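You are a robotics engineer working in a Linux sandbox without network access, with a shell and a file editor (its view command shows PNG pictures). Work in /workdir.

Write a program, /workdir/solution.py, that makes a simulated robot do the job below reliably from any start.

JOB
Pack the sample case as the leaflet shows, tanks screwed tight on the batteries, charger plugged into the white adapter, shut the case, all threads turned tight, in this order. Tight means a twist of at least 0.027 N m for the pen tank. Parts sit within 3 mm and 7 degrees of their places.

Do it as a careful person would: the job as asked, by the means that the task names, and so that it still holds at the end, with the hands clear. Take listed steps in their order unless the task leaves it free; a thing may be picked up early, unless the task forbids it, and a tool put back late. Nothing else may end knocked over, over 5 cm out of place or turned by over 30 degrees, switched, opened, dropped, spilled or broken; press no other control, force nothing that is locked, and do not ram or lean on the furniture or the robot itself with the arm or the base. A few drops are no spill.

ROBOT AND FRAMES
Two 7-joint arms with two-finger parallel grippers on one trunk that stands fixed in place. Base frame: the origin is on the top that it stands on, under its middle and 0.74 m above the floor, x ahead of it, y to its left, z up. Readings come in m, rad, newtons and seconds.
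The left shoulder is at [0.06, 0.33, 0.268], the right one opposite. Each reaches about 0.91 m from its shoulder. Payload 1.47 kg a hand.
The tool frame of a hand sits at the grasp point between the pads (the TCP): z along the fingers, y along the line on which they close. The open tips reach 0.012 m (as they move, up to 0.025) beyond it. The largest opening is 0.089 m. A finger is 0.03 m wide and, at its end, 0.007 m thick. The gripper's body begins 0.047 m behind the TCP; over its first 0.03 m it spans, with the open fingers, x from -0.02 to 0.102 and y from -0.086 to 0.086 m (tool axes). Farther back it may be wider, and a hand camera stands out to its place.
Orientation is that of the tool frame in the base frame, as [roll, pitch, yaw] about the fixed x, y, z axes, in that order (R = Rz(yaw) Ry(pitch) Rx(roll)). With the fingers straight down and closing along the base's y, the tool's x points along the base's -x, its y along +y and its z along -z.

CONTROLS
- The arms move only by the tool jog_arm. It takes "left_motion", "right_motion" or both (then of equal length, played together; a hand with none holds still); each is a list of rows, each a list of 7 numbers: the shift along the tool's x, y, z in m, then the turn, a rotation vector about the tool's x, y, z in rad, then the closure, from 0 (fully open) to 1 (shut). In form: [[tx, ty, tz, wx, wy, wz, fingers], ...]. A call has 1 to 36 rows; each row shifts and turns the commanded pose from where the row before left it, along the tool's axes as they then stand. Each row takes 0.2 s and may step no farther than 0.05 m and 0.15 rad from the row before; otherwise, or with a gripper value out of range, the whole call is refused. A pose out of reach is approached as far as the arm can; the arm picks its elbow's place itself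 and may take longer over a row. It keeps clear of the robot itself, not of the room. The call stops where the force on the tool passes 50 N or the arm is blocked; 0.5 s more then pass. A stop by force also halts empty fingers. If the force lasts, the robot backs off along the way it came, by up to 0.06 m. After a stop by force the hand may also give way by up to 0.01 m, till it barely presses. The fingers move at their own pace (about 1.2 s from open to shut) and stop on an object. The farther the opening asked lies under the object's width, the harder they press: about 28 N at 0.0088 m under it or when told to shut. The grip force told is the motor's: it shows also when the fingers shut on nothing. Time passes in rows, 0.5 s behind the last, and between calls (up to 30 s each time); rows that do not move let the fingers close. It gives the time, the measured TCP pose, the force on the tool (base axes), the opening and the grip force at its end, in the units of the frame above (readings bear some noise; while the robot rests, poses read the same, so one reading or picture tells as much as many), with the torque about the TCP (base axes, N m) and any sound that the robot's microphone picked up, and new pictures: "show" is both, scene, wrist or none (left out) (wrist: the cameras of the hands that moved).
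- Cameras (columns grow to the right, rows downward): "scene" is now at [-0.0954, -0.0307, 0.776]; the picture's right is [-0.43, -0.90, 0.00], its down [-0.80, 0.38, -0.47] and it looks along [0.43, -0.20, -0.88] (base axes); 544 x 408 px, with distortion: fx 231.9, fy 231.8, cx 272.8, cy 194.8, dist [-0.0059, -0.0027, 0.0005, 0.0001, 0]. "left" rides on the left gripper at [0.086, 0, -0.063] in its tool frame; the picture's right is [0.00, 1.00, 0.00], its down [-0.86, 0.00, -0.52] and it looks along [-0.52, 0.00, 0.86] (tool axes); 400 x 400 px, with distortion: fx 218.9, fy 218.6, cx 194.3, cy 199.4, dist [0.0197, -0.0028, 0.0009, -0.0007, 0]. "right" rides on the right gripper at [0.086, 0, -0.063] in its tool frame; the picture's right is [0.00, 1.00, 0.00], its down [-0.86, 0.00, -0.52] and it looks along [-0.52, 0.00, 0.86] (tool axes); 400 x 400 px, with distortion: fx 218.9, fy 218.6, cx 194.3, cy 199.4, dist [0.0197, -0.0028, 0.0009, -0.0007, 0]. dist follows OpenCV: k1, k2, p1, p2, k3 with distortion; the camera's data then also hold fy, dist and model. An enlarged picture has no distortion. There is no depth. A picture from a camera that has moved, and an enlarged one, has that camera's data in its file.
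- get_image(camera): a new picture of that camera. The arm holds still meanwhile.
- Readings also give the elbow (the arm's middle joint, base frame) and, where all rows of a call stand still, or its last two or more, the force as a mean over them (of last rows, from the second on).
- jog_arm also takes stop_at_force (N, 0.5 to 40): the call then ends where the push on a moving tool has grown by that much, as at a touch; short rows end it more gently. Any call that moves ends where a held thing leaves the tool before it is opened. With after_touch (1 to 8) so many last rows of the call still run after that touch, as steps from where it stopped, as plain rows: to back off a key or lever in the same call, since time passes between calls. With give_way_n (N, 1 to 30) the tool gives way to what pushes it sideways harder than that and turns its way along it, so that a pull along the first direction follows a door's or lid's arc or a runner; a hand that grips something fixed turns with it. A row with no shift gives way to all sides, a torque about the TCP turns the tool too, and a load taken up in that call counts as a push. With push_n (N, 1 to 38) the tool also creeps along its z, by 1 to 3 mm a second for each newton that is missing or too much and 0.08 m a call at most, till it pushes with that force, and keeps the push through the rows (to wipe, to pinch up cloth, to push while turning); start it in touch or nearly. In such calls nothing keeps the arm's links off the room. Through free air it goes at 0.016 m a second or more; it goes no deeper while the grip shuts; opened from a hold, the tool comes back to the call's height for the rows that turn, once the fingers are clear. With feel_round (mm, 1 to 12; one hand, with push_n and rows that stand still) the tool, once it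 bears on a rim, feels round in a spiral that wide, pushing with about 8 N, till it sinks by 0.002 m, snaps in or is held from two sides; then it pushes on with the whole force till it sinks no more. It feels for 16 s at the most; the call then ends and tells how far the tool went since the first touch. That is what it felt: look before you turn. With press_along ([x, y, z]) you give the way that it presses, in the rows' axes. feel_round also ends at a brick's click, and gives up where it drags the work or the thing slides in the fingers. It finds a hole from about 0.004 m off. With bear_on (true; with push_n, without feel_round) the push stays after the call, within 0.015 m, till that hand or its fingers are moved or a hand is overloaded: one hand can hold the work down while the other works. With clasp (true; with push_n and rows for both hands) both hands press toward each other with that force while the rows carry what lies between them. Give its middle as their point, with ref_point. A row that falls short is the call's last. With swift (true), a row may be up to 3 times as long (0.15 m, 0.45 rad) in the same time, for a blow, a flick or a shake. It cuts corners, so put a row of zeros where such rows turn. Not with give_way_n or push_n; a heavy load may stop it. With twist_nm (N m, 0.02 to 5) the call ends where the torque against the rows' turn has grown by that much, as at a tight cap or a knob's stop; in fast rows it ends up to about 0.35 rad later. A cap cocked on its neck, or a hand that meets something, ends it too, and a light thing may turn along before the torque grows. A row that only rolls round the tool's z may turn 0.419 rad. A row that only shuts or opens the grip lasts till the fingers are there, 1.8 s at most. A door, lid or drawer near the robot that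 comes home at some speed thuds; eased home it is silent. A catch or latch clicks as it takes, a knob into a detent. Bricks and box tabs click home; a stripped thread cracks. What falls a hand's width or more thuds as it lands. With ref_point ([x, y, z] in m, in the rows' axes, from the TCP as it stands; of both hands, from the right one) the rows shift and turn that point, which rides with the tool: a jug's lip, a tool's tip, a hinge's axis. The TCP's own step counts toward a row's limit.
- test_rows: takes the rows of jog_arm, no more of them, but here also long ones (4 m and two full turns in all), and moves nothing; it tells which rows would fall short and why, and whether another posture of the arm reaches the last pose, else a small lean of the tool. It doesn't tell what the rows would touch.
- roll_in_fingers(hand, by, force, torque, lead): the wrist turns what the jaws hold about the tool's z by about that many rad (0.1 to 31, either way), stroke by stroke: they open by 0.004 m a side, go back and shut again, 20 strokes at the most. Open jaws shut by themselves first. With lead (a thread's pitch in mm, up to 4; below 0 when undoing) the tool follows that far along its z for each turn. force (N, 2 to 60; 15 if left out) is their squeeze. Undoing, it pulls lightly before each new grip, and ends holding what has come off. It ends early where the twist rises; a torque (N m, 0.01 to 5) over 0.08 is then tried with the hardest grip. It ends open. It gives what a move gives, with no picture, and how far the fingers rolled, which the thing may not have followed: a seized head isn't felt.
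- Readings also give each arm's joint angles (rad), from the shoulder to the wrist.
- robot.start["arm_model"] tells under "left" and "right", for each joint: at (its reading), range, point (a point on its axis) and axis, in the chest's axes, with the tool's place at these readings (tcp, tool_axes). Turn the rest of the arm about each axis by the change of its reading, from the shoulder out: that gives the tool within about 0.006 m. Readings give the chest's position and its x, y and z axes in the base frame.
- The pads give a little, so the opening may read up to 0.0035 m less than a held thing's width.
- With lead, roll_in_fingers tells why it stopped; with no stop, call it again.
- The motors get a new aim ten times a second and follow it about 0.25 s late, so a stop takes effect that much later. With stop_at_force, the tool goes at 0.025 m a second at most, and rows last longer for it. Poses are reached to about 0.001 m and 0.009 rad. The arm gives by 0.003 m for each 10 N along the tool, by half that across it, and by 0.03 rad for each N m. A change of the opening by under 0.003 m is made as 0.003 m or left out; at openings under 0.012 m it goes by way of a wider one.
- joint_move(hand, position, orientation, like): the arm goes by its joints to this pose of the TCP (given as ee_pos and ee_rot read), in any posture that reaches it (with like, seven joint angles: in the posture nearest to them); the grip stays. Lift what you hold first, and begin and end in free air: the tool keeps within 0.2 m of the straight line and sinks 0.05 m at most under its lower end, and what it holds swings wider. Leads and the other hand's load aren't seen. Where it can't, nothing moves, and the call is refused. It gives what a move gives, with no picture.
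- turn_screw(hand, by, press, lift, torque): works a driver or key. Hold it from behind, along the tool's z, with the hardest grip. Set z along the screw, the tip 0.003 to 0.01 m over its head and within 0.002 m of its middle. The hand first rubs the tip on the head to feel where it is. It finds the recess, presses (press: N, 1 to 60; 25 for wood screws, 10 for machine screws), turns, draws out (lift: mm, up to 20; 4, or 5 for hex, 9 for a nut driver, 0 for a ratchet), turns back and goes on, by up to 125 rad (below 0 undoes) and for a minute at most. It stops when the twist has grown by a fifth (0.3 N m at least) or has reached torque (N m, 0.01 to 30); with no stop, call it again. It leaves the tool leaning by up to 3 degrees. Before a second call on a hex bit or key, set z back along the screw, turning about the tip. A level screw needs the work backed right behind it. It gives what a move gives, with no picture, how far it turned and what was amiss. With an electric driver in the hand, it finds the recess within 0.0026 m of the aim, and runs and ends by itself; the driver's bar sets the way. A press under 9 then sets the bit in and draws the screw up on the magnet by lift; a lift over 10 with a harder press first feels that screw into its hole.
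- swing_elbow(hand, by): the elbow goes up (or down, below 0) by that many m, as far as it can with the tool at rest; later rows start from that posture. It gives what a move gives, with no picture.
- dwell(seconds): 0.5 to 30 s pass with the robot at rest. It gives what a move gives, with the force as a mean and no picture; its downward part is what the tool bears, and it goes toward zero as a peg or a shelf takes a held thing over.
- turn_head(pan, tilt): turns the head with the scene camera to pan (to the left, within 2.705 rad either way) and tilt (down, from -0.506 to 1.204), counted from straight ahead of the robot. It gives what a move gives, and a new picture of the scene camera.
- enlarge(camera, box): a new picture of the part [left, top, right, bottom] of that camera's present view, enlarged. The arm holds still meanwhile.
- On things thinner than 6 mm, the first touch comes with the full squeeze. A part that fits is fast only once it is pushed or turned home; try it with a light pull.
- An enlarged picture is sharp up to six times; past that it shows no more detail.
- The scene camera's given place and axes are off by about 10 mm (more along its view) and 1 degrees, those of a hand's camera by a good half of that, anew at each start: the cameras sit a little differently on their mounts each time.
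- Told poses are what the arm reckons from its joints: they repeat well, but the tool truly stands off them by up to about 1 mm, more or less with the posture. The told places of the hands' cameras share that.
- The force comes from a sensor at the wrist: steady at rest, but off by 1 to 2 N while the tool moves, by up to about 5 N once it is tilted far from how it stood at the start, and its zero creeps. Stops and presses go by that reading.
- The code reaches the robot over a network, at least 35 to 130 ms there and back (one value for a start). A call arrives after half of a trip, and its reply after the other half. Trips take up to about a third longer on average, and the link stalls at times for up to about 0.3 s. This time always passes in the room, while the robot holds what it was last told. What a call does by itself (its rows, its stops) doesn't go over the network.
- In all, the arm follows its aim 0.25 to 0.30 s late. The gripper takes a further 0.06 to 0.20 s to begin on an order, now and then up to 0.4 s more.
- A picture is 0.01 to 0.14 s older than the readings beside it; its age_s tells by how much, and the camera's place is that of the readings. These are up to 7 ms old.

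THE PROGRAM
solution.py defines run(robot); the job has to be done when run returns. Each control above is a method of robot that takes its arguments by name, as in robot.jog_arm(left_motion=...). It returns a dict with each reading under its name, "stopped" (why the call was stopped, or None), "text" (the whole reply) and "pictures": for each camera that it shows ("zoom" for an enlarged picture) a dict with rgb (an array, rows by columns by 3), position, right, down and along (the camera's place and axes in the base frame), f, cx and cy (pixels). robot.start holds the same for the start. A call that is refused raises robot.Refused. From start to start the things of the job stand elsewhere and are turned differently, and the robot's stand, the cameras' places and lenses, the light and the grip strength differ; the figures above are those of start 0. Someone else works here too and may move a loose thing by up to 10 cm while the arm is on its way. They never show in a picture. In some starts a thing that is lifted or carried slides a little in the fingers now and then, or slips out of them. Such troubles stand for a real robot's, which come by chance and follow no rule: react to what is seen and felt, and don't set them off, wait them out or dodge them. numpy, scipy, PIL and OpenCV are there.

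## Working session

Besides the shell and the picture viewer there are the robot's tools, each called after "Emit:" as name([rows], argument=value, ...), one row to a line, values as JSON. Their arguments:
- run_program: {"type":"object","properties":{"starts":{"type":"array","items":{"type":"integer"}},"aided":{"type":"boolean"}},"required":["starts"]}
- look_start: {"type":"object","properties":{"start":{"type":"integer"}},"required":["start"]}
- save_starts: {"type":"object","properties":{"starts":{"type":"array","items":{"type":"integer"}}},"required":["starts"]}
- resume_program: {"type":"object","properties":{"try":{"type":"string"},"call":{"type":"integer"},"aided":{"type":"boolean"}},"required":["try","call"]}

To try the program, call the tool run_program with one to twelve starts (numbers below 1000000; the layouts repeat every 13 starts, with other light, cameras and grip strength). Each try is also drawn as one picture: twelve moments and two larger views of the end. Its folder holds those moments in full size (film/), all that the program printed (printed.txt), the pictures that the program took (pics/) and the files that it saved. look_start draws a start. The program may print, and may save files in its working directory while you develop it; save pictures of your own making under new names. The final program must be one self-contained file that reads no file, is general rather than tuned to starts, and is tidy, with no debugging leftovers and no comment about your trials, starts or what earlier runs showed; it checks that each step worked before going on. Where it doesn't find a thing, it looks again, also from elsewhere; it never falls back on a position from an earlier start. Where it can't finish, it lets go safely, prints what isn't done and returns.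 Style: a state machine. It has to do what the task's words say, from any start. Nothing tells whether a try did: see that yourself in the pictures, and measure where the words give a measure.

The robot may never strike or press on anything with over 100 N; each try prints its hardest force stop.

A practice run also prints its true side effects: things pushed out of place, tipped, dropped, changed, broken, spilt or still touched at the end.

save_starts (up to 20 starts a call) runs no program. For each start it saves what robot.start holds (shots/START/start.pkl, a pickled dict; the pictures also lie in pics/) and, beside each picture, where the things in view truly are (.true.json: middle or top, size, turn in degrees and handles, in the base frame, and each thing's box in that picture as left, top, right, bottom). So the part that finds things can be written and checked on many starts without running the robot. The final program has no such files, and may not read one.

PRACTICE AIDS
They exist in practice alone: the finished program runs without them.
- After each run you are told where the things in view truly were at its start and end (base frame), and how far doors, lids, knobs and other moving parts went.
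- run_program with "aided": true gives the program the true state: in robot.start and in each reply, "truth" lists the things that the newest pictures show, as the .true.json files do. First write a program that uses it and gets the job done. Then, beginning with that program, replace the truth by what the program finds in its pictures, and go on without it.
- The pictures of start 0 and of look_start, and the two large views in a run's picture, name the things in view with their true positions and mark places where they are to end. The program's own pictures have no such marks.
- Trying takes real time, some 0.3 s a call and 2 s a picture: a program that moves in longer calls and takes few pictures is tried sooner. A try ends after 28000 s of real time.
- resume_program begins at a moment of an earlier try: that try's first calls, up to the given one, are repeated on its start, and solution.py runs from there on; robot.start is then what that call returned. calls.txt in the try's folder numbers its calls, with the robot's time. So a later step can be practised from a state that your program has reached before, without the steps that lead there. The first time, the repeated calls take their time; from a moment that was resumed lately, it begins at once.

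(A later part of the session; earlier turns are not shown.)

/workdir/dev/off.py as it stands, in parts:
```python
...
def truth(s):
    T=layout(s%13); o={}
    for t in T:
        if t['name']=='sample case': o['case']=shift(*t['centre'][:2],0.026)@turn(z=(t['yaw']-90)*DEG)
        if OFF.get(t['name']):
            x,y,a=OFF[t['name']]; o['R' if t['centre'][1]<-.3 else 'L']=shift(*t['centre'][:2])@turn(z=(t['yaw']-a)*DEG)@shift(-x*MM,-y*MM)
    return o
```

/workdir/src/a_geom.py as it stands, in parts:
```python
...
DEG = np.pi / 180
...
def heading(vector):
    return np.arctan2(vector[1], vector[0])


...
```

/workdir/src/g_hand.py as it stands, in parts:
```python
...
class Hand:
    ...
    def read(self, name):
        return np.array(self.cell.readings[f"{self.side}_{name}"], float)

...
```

```bash
cd /workdir && cat src/m_machine.py dev/probe.py dev/dv.py dev/off.py dev/mk.sh dev/ed.py dev/t29.py
```

```text
# ---------------------------------------------------------------- the state machine

class State(Enum):
    SET_UP = auto()
    SURVEY = auto()
    PLAN = auto()
    SEARCH = auto()
    PICK = auto()
    HAND_OVER = auto()
    START_THREAD = auto()
    TIGHTEN = auto()
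    STAND_UP = auto()
    PLUG_IN = auto()
    PLACE = auto()
    INSPECT = auto()
    SHUT = auto()
    RECOVER = auto()
    FINISH = auto()
    END = auto()


class Packer:
    """Each state is the method of its name and gives the next state. PLAN reads the next step from what is known."""

    def __init__(self, robot):
        self.cell = Cell(robot)
        self.finder, self.pens = Finder(self.cell), PenShop(self.cell)
        self.left, self.right = self.cell.hands["left"], self.cell.hands["right"]
        self.calibrated, self.surveyed, self.is_shut = set(), False, False
        self.item = self.part = self.stand = None
        self.troubles = Counter()

    def run(self):
        state = State.SET_UP
        while state is not State.END:
            try:
                state = getattr(self, state.name.lower())()
            except Trouble as trouble:
                print(f"{state.name}: {trouble}")
                self.troubles[self.item] += 1
                state = State.RECOVER if self.troubles[self.item] <= 4 else State.FINISH

    def set_up(self):
        for hand in (self.right, self.left):
            if hand not in self.calibrated:
                hand.park(PARKING[hand.side])
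                hand.calibrate()
                self.calibrated.add(hand)
        return State.SURVEY

    def survey(self):
        self.finder.find_parts([self.finder.visit(*view) for view in VIEWS[:3]])
        self.surveyed = True
        return State.PLAN

    def plan(self):
        cell = self.cell
        if not self.surveyed:
            return State.SET_UP
        self.item = item = next((item for item in cell.items if not item.packed), None)
        if not cell.case_known or self.finder.missing():
            return State.SEARCH
        if item is None:
            return State.INSPECT
        mate = item.mate
        mate_waits = mate and not (self.left.part is mate if mate.is_round else self.stands_ready(mate))
        self.part = part = mate if mate_waits else item
        if not cell.holder(part):
            return State.PICK
        if mate_waits:
            return State.HAND_OVER if mate.is_round else State.STAND_UP
        if mate:
            return State.START_THREAD if mate.is_round else State.PLUG_IN
        return State.TIGHTEN if item.loose else State.PLACE

    def stands_ready(self, adapter):
        return not self.cell.holder(adapter) and adapter.pose[2, 0] < -0.95

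    def search(self):
        cell, finder = self.cell, self.finder
        hints = [pose[:2, 3] for pose in [None if cell.case_known else cell.case] + [part.pose for part in finder.missing()]
                 if pose is not None]
        for view in sorted(VIEWS, key=lambda view: np.linalg.norm(hints[0] - view[1:3])) if hints else VIEWS[::-1]:
            finder.find_parts([finder.visit(*view)])
            if cell.case_known and not finder.missing():
                return State.PLAN
        raise Trouble("not found: " + ", ".join(["the case"] * (not cell.case_known) + [part.name for part in finder.missing()]))

    def standing_places(self):
        return [shift(*spot) @ turn(z=yaw * DEG) @ SOCKET_UP for spot in self.finder.clear_spots(self.part)[:2] for yaw in (-40, 0)]

    def errand(self):
        """Which hands may take the present part, the likelier first, and where they then have to bring it."""
        item, part = self.item, self.part
        hands = [self.left, self.right] if part.centre[1] > -0.25 else [self.right, self.left]
        seat = [self.cell.case @ item.seat]
        if item.loose or item.mate and item.is_round:
            return [self.right], [MEETINGS[:1]] + [seat] * (part is item)
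        if part is not item:
            return hands, [self.standing_places()[:1]]
        return hands, [[item.mate.pose], seat] if item.mate else [seat]

    def pick(self):
        cell, part = self.cell, self.part
        hands, goals = self.errand()
        cost, hand, grip, pose = choose_grip(hands, part, part.pose, part.grips, goals)
        if hand is None:
            return self.move_aside(hands, goals)
        cell.note("pick", part.name, hand.side, part.grips.index(grip), cost)
        part.pose = pose
        pick(cell, hand, part, grip)
        return State.PLAN

    def move_aside(self, hands, goals):
        """Put a part that cannot be taken with a fitting grip down at a clear spot, where it can."""
        cell, part = self.cell, self.part
        height = -part.shape.low[2]
        for spot, yaw in itertools.product(self.finder.clear_spots(part)[:2], range(-180, 180, 45)):
            goal = shift(*spot) @ turn(z=yaw * DEG) @ shift(-part.shape.middle[0], 0, height)
            if choose_grip(hands, part, goal, part.grips[:1], goals)[0] < 4:
                _, hand, grip, part_pose = choose_grip([self.left, self.right], part, part.pose, part.spare_grips, [[goal]])
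                if hand:
                    cell.note("aside", part.name, hand.side, part.spare_grips.index(grip), spot, yaw)
                    pick(cell, hand, part, grip)
                    put_down(cell, hand, goal)
                    return State.PLAN
        raise Trouble(f"no grip suits the {part.name}")

    def hand_over(self):
        self.pens.hand_over()
        return State.PLAN

    def start_thread(self):
        self.pens.start_thread()
        return State.PLAN

    def tighten(self):
        self.pens.tighten()
        return State.PLAN

    def stand_up(self):
        put_down(self.cell, self.cell.holder(self.part), self.standing_places()[0])
        return State.PLAN

    def plug_in(self):
        plug_in(self.cell, self.cell.holder(self.part))
        return State.PLAN

    def place(self):
        place(self.cell, self.cell.holder(self.part))
        return State.PLAN

    def inspect(self):
        cell, hand = self.cell, self.right
        self.left.park()
        hand.open_to(FULL_OPENING)
        hand.reach([hand.viewing(cell.case[:3, 3], 0.2, heading(cell.case[:3, 0]), slant * DEG)] for slant in (15, 25, 35))
        picture = hand.overview()
        cell.measure_case(picture)
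        for item in cell.items:
            check_seat(cell, picture, item)
        return State.SHUT

    def shut(self):
        shut_lid(self.cell, self.right)
        self.is_shut = True
        return State.FINISH

    def recover(self):
        """See what the hands still hold, and back them out of what they were doing."""
        for hand in (self.left, self.right):
            hand.aim = hand.tool
            if hand.part:
                hand.open_to(0)
            if hand.entry is not None and np.linalg.norm(offset(hand.aim, hand.entry)) > 2 * MM:
                hand.move(hand.entry, 0.04)
        return State.PLAN

    def finish(self):
        for hand in (self.left, self.right):
            try:
                hand.park()
            except Trouble as trouble:
                print(f"FINISH: {trouble}")
        undone = [f"the {item.name} is not packed" for item in self.cell.items if not item.packed]
        undone += [] if self.is_shut else ["the case is not shut"]
        print("Not done: " + "; ".join(undone) if undone else "The case is packed and shut.")
        return State.END


def run(robot):
    Packer(robot).run()
import pickle as _pk, sys as _sys, time as _tm
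np.set_printoptions(precision=2,suppress=True,linewidth=170)
_log=dict(n=0,calls=0,t0=_tm.time(),truth=None,t=0,pend=None); _f=open('log.txt','w')
def _say(*a): print(*[round(float(x),2) if isinstance(x,(float,np.floating)) else x for x in a],file=_f,flush=True)
Cell.note=lambda self,*a: _say('    v%d'%_log['n'],*a)
_call=Cell.call
def _flush(c):
    if _log['pend']:
        d=_log['pend']; _log['pend']=None; W=c.whereabouts()
        d.update(case=c.case,parts={p.name:(W.get(p),p.packed,p in c.items and p.mate is None) for p in c.parts}); _pk.dump(d,open('v%03d.pkl'%d['n'],'wb'))
def _c(self,control,**k):
    if control!='enlarge' or _log['pend']: _flush(self)
    r=_call(self,control,**k); _log['calls']+=1; _log['t']=r.get('t',_log['t']); _log['cell']=self
    if r.get('truth'): _log['truth']=r['truth']
    if r.get('stopped') and 'asked' not in r['stopped']: _say('    [%d] stop %s: %s'%(_log['calls'],control,r['stopped'][:250]))
    if 'heard' in r: _say('    [%d] heard %s'%(_log['calls'],r['heard']))
    return r
Cell.call=_c
_dev=Hand.develop
def _d(self,shot):
    p=_dev(self,shot)
    if self.grey is None and _sys._getframe(1).f_code.co_name=='overview': return p
    pass; c=self.cell; _flush(c); _log['n']+=1
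    _log['pend']=dict(n=_log['n'],shot={**shot,"rgb":np.clip(shot["rgb"],0,255).astype(np.uint8)},pose=p.pose,grey=0.0 if self.grey is None else self.grey,side=self.side,tool=self.tool,opening=self.opening,truth=_log['truth'],by=_sys._getframe(2).f_code.co_name,
      hands={s:(h.tool,h.opening,h.part and h.part.name,h.hold) for s,h in c.hands.items()},call=_log['calls'])
    return p
Hand.develop=_d
def _wrap(name):
    f=getattr(Packer,name)
    def g(self):
        _say('%s %s [call %d, t %.0f, real %.0f]'%(name.upper(),self.part.name if self.part else '',_log['calls'],_log['t'],_tm.time()-_log['t0']))
        try: return f(self)
        except Trouble as e: _say('  TROUBLE',e,'[call %d]'%_log['calls']); raise
        finally: _flush(self.cell)
    setattr(Packer,name,g)
for _s in State:
    if _s.name not in('PLAN','END'): _wrap(_s.name.lower())
_mh=Cell.measure_held
def _mh2(self,hand,picture):
    try: _mh(self,hand,picture)
    finally:
        if _log['truth']:
            c=apply(hand.held,hand.part.shape.middle); t=min(_log['truth'],key=lambda t:np.linalg.norm(c-t['centre']))
            _say('        true',t['name'][:12],(t['centre']-c)@hand.tool[:3,:3]*1e3,'tilt',t.get('tilt'),'vs',np.degrees(np.arccos(abs(hand.held[2,0]))))
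Cell.measure_held=_mh2
_rec=Packer.recover
Packer.recover=lambda self: State.FINISH if sum(self.troubles.values())>=5 else _rec(self)
_fin=Packer.finish
def _finish(self):
    if _log['truth'] and self.cell.case is not None:
        for t in _log['truth']:
            d=apply(inv(self.cell.case),t['centre'])*1000
            if abs(d[0])<90 and abs(d[1])<125: _say('   ',t['name'],d,t.get('yaw'),t.get('tilt'))
    return _fin(self)
Packer.finish=_finish
exec(open('/workdir/dev/off.py').read())
from PIL import Image
A0=np.arctan2(0.518,0.8555); MNT=shift(0.086,0,-0.063); MNT[:3,:3]=np.array([[0,1,0],[-np.cos(A0),0,-np.sin(A0)],[-np.sin(A0),0,np.cos(A0)]]).T
def toolof(st,h):
    T=shift(*st[h+'_ee_pos']); T[:3,:3]=Rotation.from_euler('xyz',st[h+'_ee_rot']).as_matrix(); return T
def draw(rgb,pic,items,k=2,txt=''):
    im=cv2.resize((255*(rgb/255.)**0.7).astype(np.uint8),None,fx=k,fy=k,interpolation=cv2.INTER_CUBIC)
    for P,c in items:
        for u in (pic.pixels(P)+.5)*k-.5:
            if 0<=u[0]<im.shape[1]-1 and 0<=u[1]<im.shape[0]-1: im[int(round(u[1])),int(round(u[0]))]=c; cv2.circle(im,(int(u[0]*16),int(u[1]*16)),10,c,-1,cv2.LINE_AA,4)
    cv2.putText(im,txt,(4,14),0,.5,(255,255,0)); return im
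def sheet(ims,cols,out='/workdir/pics/m1.png'):
    h=max(i.shape[0] for i in ims); w=max(i.shape[1] for i in ims); W=np.zeros((h*((len(ims)+cols-1)//cols),w*min(cols,len(ims)),3),np.uint8)
    for k,i in enumerate(ims): W[k//cols*h:k//cols*h+i.shape[0],k%cols*w:k%cols*w+i.shape[1]]=i
    Image.fromarray(W).save(out)
def mm(x,y,z,yaw): return shift(x*MM,y*MM,z*MM)@turn(z=yaw*DEG)
def oldpic(f,s,h):
    d=L(f); T=toolof(d['st'],h)
    return d,Picture(d['pic'],T@L('/workdir/dev/ms.pkl')[s,h]),T
class Rb:
    Refused=Exception
BOARD={'tank 1':('L',mm(105,-85,20,90)),'tank 2':('L',mm(55,-85,20,90)),'charger':('L',mm(-28,-75,20,180)),'adapter':('L',mm(-70,-75,20,180)),'car adapter':('L',mm(-95,53,20,-90)),'tin':('L',mm(60,55,4,0)@UPRIGHT),
 'purple battery':('R',mm(55,72,20,90)),'white battery':('R',mm(105,72,20,90)),**{f'coil {i+1}':('L',mm(-28,y,9,0)@UPRIGHT) for i,y in enumerate((0,40,80))},**{f'{n} bottle':('R',mm(-25,y,20,180)) for n,y in(('green',80),('red',30),('brown',-20),('yellow',-70))}}
BOARD['white adapter']=BOARD.pop('adapter'); BOARD['tin']=('L',mm(60,55,4,180)@UPRIGHT)
Cell.note=lambda self,*a: print('   ',*a)
def seats(c):
    for p in c.items:
        k=p.name.split()[0]
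        if 'bottle' in p.name: p.seat=placed_at(-8.5,BOTTLE_ROWS[BOTTLE_COLOURS.index(k)],-.2,180)
        if 'battery' in p.name: p.seat=placed_at(PEN_ROWS[PEN_COLOURS.index(k)],-31,-.75,90)
def mock(s):
    Rb.start=L(f'/workdir/shots/{s}/start.pkl'); m=Packer(Rb); c=m.cell; o=truth(s); c.case=o['case']; c.case_known=True; c.lid_angle=(84 if s%13==8 else 98)*DEG; seats(c)
    for p in c.parts: b,T=BOARD[p.name]; p.pose=o[b]@T; p.known=True
    m.finder.clear={sp:box_distance(o['L'],(.125,.11,1),np.array(sp))>.04 for sp in SPOTS}
    return m
import os; os.environ['OMP_NUM_THREADS']='1'; os.environ['OPENBLAS_NUM_THREADS']='1'
import glob,pickle,time,sys,json
sys.path.insert(0,'/workdir/dev')
exec(''.join(open(f).read() for f in sorted(glob.glob('/workdir/src/*.py'))))
np.set_printoptions(precision=4,suppress=True,linewidth=170)
from lay import layout
def L(f): return pickle.load(open(f,'rb'))
OFF={'pen tank':None,'plug-in charger':(-16,-75,90),'white mains adapter':(-90,-75,90),'seal tin':(60,55,90),'car adapter':(-95,24,180),
 'purple pen battery':(55,31,90+90),'white pen battery':(105,31,180),'cherry sample bottle':(-56,30,270),'menthol sample bottle':(-56,80,270),'tobacco sample bottle':(-56,-20,270),'vanilla sample bottle':(-56,-70,270)}
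def truth(s):
    T=layout(s%13); o={}
    for t in T:
        if t['name']=='sample case': o['case']=shift(*t['centre'][:2],0.026)@turn(z=(t['yaw']-90)*DEG)
        if OFF.get(t['name']):
            x,y,a=OFF[t['name']]; o['R' if t['centre'][1]<-.3 else 'L']=shift(*t['centre'][:2])@turn(z=(t['yaw']-a)*DEG)@shift(-x*MM,-y*MM)
    return o
#!/bin/sh
cd /workdir; cat src/*.py "$@" > solution.py; python3 -m py_compile solution.py
def sub(f,a,b,n=1):
    f='/workdir/'+f; s=open(f).read(); assert s.count(a)>=1,(f,a); open(f,'w').write(s.replace(a,b) if n==0 else s.replace(a,b,n))
def between(f,a,b,new):
    f='/workdir/'+f; s=open(f).read(); i=s.index(a); j=s.index(b,i+1) if b else len(s); open(f,'w').write(s[:i]+new+s[j:])
exec(open('/workdir/dev/ov.py').read())
def cell_of(d):
    m=mock(0); c=m.cell; c.case=d['case']
    for s,(tool,op,name,hold) in d['hands'].items():
        h=c.hands[s]; c.readings[s+'_ee_pos']=tool[:3,3]; c.readings[s+'_ee_rot']=Rotation.from_matrix(tool[:3,:3]).as_euler('xyz'); c.readings[s+'_grip_width']=op; h.hold=hold
        h.part=next((p for p in c.parts if p.name==name),None)
    for p in list(c.items):
        if p.mate and d['parts'][p.name][2]: p.join_mate()
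    for p in c.parts:
        T,p.packed,_=d['parts'][p.name]; p.known=T is not None; p.pose=T
        if p.packed: p.seat=inv(c.case)@T
    return c
def views(run,by):
    for f in sorted(glob.glob(f'/workdir/runs/{run}*/v*.pkl')):
        d=L(f)
        if d['by'] in by: yield f.split('/')[-2][-2:],d,Picture(d['shot'],d['pose'],d['grey'])
if sys.argv[0].endswith('t29.py'):
  ims=[]; Cell.note=lambda *a:0; R=[]
  for s,d,p in views('026',('check_case',)):
    c=cell_of(d); before=c.case; o=case_outline(c.screen(margin=2*MM)); P=o(p,c.case)[0]
    T,share=fit([(p,o)],c.case,[0.01,0.01,0.001,0.003,0.003,0.1],2*MM)
    R.append((share,len(P),s,d['n'],d['hands'][d['side']][2],d,p,P,np.linalg.norm(offset(before,T)[:3])*1e3))
  R.sort(key=lambda r:r[0]); print([(round(r[0],2),)+r[1:5]+(round(r[8],1),) for r in R[:16]],len(R),np.median([r[0] for r in R]))
  seen=set()
  for r in R:
    if (r[2],r[4]) not in seen and len(ims)<4: seen.add((r[2],r[4])); ims.append(draw(r[5]['shot']['rgb'],r[6],[(apply(r[5]['case'],r[7]),(0,255,0))],.85,str(r[2:5])))
  sheet(ims,4)
```

View /workdir/start0/pics/000_scene.png

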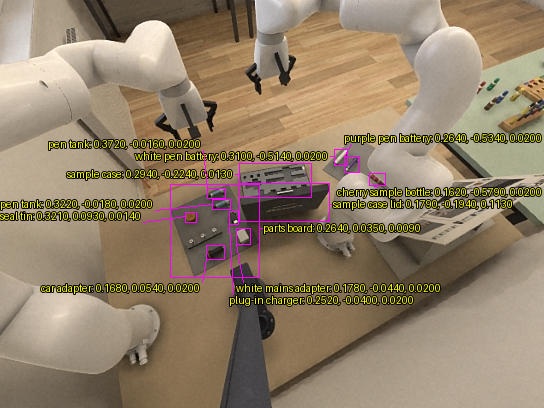

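```bash
cd /workdir && cat dev/t26.py dev/t27.py dev/t12.py dev/ov.py dev/lay.py; ls runs | tail -30; nproc; python3 - <<'E'
exec(open('/workdir/dev/lay.py').read())
import numpy as np
exec(open('/workdir/dev/off.py').read())
for s in range(13):
    o=truth(s); print(s,*['%s (%.3f %.3f %4.0f)'%(k,*o[k][:2,3],heading(o[k][:3,0])/DEG) for k in ('case','L','R')])
E
```

```text
exec(open('/workdir/dev/ov.py').read())
LID=Shape([("black",0,ring(125,11,0),178,ring(125,11,0))])
ims=[]
for s in (26,27,28,29,30,31,32,33,34,36,37,38):
    d,p=view(f'026_start{s}',7)
    case=view(f'026_start{s}',10)[0]['case']; print(d['case'] is None,end=' '); hid=lambda eye,P: hidden_by_fingers(d['tool'],d['opening'],eye,P,2*MM)
    ang=np.arange(40,115,1.0); sc=[]
    t0=time.time()
    pose=lambda a: case@shift(HINGE_X)@turn(y=-a*DEG)@shift(z=.011)
    for a in ang:
        P,A,c=LID.outline(apply(inv(pose(a)),p.eye),5*MM); k=(P[:,0]>.06)&~p.conceals(apply(pose(a),P),hid)
        b=np.where(c[1]=='outside',1.,-1.)
        sc.append(contrast_score(p,P[k],A[k],b[k],2*MM)(pose(a)[None])[0] if k.sum()>5 else 0)
    sc=np.array(sc); a=ang[sc.argmax()]
    tr=[t for t in layout(s%13) if 'lid' in t['name']]
    tc=apply(inv(case),tr[0]['centre']); 
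    print(s,a,sc.max().round(2),'2nd',sc[np.abs(ang-a)>3].max().round(2),'true',(np.degrees(np.arctan2(tc[2],tc[0]-HINGE_X))-np.degrees(np.arctan2(11,89))).round(1),case[:2,3],heading(case[:3,0])/DEG//1,round(time.time()-t0,2))
    P=LID.outline(apply(inv(pose(a)),p.eye),5*MM)[0]
    if s in(26,27,34): ims.append(draw(d['shot']['rgb'],p,[(apply(pose(a),P),(255,0,0))],.55,str(s)))
sheet(ims,3)
exec(open('/workdir/dev/dv.py').read())
def pusher(cell,angle,lean,aside,gap=0.): return shift(*aside*cell.case[:3,1])@lid_pusher(cell,angle,lean,gap)
for s in (1,5,6,11):
    m=mock(s); c=m.cell; c.lid_angle=(84 if s==8 else 100)*DEG; o=''
    for h in (m.right,):
        pl=Planner(h.arm,h.parking,0.0,NO_LOAD,ROOM,h.other.balls(h.other.parking))
        for aside in (.06,.085,.105):
            o+=' |%s%d'%(h.side[0],aside*100)
            for lean in np.array([20,30,40,50])*DEG:
                b=pusher(c,c.lid_angle,lean,aside,.018); arc=[pusher(c,a,lean,aside) for a in np.linspace(c.lid_angle,0,10)]
                f=pl.postures([raised(b,.04),b,*arc],-.05)
                o+=' %.1f/%2.0f'%(f[0][0],1000*pl.follow(f[0][1][None],[raised(b,.04),b,*arc])[1][0]) if f else '  ----  '
    print('%2d'%s,o)
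exec(open('/workdir/dev/dv.py').read())
for s in map(int,sys.argv[1:]):
    m=mock(s); c=m.cell; o=''; t0=time.time()
    for it in c.items:
        m.item=it
        for part in ([it.mate] if it.mate else [])+[it]:
            m.part=part; hands,goals=m.errand(); cost,h,g,T=choose_grip(hands,part,part.pose,part.grips,goals)
            o+=' %s:'%part.name[:3]+('%s%d/%.1f'%(h.side[0],part.grips.index(g),cost)+('r%.0f'%(np.linalg.norm(rotvec(T@inv(part.pose)))/DEG) if part.stands else '') if h else '----')
            if part.name=='white adapter': part.pose=goals[0][0]
    print(s,o,'%.0fs'%(time.time()-t0),flush=True)
exec(open('/workdir/dev/dv.py').read())
PARTS={p.name:p for it in make_parts() for p in (it,it.mate) if p}
def view(run,n):
    d=L(glob.glob(f'/workdir/runs/{run}*/v{n:03d}.pkl')[0]); return d,Picture(d['shot'],d['pose'],d.get('grey',0.0))
def shape_of(d,name):
    sh=PARTS[name].shape
    return sh+PARTS[name].mate.shape if PARTS[name].mate and d['parts'][name][2] else sh
def overlay(run,n,k=1.25):
    d,p=view(run,n); items=[]
    for name,(T,packed,joined) in d['parts'].items():
        if T is not None and p.shows(p.pixels(apply(T,PARTS[name].shape.middle)),-100):
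            items.append((apply(T,shape_of(d,name).outline(apply(inv(T),p.eye),2*MM)[0]),(255,0,0)))
    if d['case'] is not None: items.append((apply(d['case'],FOAM_POINTS),(0,255,0)))
    return draw(d['shot']['rgb'],p,items,k*400/len(d['shot']['rgb'])*(2 if len(d['shot']['rgb'])>500 and k>1.25 else 1),f'{n} {d["by"]}')
if __name__=='__main__' and sys.argv[0].endswith('ov.py'):
    run=sys.argv[1]; K=float(os.environ.get('K',1)); sheet([overlay(run,int(n),K) for n in sys.argv[2:]],int(os.environ.get('C',4)))
import json,glob,numpy as np
def layout(s):
    T={}
    for f in glob.glob(f'/workdir/shots/{s}/pics/*.true.json'):
        for t in json.load(open(f))['things']:
            T[(t['name'],tuple(t['centre']))]=t
    return list(T.values())
if __name__=='__main__':
  for s in range(13):
    T=layout(s); B=[t for t in T if t['name']=='parts board']
    print(s,[(t['name'][:9],t['centre'][:2],t.get('yaw',t.get('now'))) for t in T if t['name'] in('parts board','sample case','sample case lid') or 'leaf' in t['name'] or 'stand' in t['name']])
    o=[]
    for t in T:
        if 'case' in t['name'] or 'board' in t['name'] or 'leaf' in t['name']: continue
        b=[b for b in B if (b['centre'][1]>-.25)==(t['centre'][1]>-.3)]
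        if not b: o.append((t['name'][:6],'abs',t['centre'][:2],t['yaw'])); continue
        b=b[0]; a=np.radians(b['yaw']-90); d=np.array(t['centre'][:2])-b['centre'][:2]
        o.append((t['name'][:7],int(round(1000*(d@[np.cos(a),np.sin(a)]))),int(round(1000*(d@[-np.sin(a),np.cos(a)])))))
    if s<4 or s==12: print('    ',sorted(o))
018_start7
019_start13
019_start15
019_start22
020_start3
021_start3
022_start3
023_start3
024_start3
025_start3
025_start5
025_start7
025_start9
026_start26
026_start27
026_start28
026_start29
026_start30
026_start31
026_start32
026_start33
026_start34
026_start36
026_start37
026_start38
027_start34
028_start34
029_start34
030_start34
031_start34
2
0 [('sample ca', [0.294, -0.224], 75.0), ('parts boa', [0.264, 0.035], 93.0), ('sample ca', [0.179, -0.194], 98.0)]
     [('car ada', -95, 24), ('cherry', 'abs', [0.162, -0.579], -67.0), ('pen tan', 55, -56), ('pen tan', 105, -57), ('plug-in', -16, -74), ('purple', 'abs', [0.264, -0.534], -157.0), ('seal ti', 60, 55), ('white ', 'abs', [0.31, -0.514], -157.0), ('white m', -90, -74)]
1 [('sample ca', [0.268, -0.287], 93.0)]
     [('car ad', 'abs', [0.109, 0.078], -173.0), ('cherry', 'abs', [0.179, -0.513], -95.0), ('mentho', 'abs', [0.183, -0.463], -95.0), ('pen ta', 'abs', [0.268, 0.017], -173.0), ('pen ta', 'abs', [0.317, 0.023], -173.0), ('plug-i', 'abs', [0.199, -0.01], 97.0), ('purple', 'abs', [0.29, -0.521], 175.0), ('seal t', 'abs', [0.259, 0.128], 97.0), ('spare ', 'abs', [0.168, 0.142], 97.0), ('spare ', 'abs', [0.173, 0.103], 97.0), ('spare ', 'abs', [0.178, 0.063], 97.0), ('tobacc', 'abs', [0.175, -0.563], -95.0), ('vanill', 'abs', [0.171, -0.613], -95.0), ('white ', 'abs', [0.126, -0.019], 97.0), ('white ', 'abs', [0.34, -0.525], 175.0)]
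2 [('sample ca', [0.277, -0.225], 58.0), ('sample ca', [0.177, -0.163], 97.3), ('parts boa', [0.239, 0.088], 84.0)]
     [('car ada', -95, 23), ('cherry', 'abs', [0.244, -0.537], -105.0), ('mentho', 'abs', [0.257, -0.488], -105.0), ('pen tan', 54, -57), ('pen tan', 104, -56), ('plug-in', -16, -75), ('purple', 'abs', [0.352, -0.564], 165.0), ('seal ti', 60, 55), ('spare c', -28, 0), ('spare c', -28, 39), ('spare c', -28, 79), ('white ', 'abs', [0.4, -0.577], 165.0), ('white m', -91, -76)]
3 [('sample ca', [0.281, -0.243], 84.0)]
     [('car ad', 'abs', [0.153, 0.06], -178.0), ('cherry', 'abs', [0.19, -0.505], -118.0), ('mentho', 'abs', [0.214, -0.461], -118.0), ('pen ta', 'abs', [0.306, -0.015], -178.0), ('pen ta', 'abs', [0.356, -0.013], -178.0), ('plug-i', 'abs', [0.236, -0.036], 92.0), ('purple', 'abs', [0.288, -0.557], 152.0), ('seal t', 'abs', [0.307, 0.097], 92.0), ('spare ', 'abs', [0.218, 0.119], 92.0), ('spare ', 'abs', [0.22, 0.079], 92.0), ('spare ', 'abs', [0.221, 0.039], 92.0), ('tobacc', 'abs', [0.167, -0.549], -118.0), ('vanill', 'abs', [0.143, -0.593], -118.0), ('white ', 'abs', [0.162, -0.039], 92.0), ('white ', 'abs', [0.332, -0.58], 152.0)]
4 [('sample ca', [0.253, -0.228], 96.0), ('parts boa', [0.223, 0.07], 84.0), ('sample ca', [0.136, -0.239], 97.1)]
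5 [('sample ca', [0.268, -0.283], 94.0)]
6 [('sample ca', [0.281, -0.251], 115.0)]
7 [('sample ca', [0.3, -0.206], 88.0), ('sample ca', [-0.051, -0.613], 87.0), ('sample ca', [0.178, -0.202], 100.0)]
8 [('sample ca', [0.262, -0.259], 99.0)]
9 [('sample ca', [0.301, -0.258], 77.0), ('sample ca', [-0.047, -0.612], 86.0), ('sample ca', [0.183, -0.23], 100.0), ('parts boa', [0.235, 0.09], 82.0)]
10 [('sample ca', [0.296, -0.229], 74.0)]
11 [('sample ca', [0.275, -0.28], 85.0), ('sample ca', [-0.03, -0.624], 89.0), ('parts boa', [0.23, -0.586], 92.0)]
12 [('sample ca', [0.277, -0.243], 90.0), ('sample ca', [-0.089, -0.665], 96.0), ('parts boa', [0.227, 0.072], 92.0), ('parts boa', [0.184, -0.523], 96.0)]
     [('car ada', -95, 24), ('cherry ', -56, 30), ('menthol', -56, 80), ('pen tan', 56, -56), ('pen tan', 106, -56), ('plug-in', -16, -75), ('purple ', 55, 31), ('seal ti', 60, 56), ('tobacco', -56, -19), ('vanilla', -56, -70), ('white m', -90, -75), ('white p', 105, 31)]
0 case (0.294 -0.224  -15) L (0.264 0.036    3) R (0.225 -0.585   23)
1 case (0.268 -0.287    3) L (0.206 0.066    7) R (0.232 -0.548   -5)
2 case (0.277 -0.225  -32) L (0.239 0.088   -6) R (0.290 -0.580  -15)
3 case (0.281 -0.243   -6) L (0.249 0.040    2) R (0.225 -0.558  -28)
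4 case (0.253 -0.228    6) L (0.224 0.070   -6) R (0.197 -0.538  -16)
5 case (0.268 -0.283    4) L (0.246 0.039   -9) R (0.210 -0.592  -18)
6 case (0.281 -0.251   25) L (0.255 0.071   -2) R (0.192 -0.571  -14)
7 case (0.300 -0.206   -2) L (0.236 0.092    6) R (0.251 -0.494    5)
8 case (0.262 -0.259    9) L (0.310 0.017    3) R (0.293 -0.588   -9)
9 case (0.301 -0.258  -13) L (0.236 0.090   -8) R (0.245 -0.590   24)
10 case (0.296 -0.229  -16) L (0.277 0.063  -22) R (0.240 -0.587   23)
11 case (0.275 -0.280   -5) L (0.223 0.043   15) R (0.230 -0.586    2)
12 case (0.277 -0.243    0) L (0.227 0.073    2) R (0.184 -0.523    6)
```

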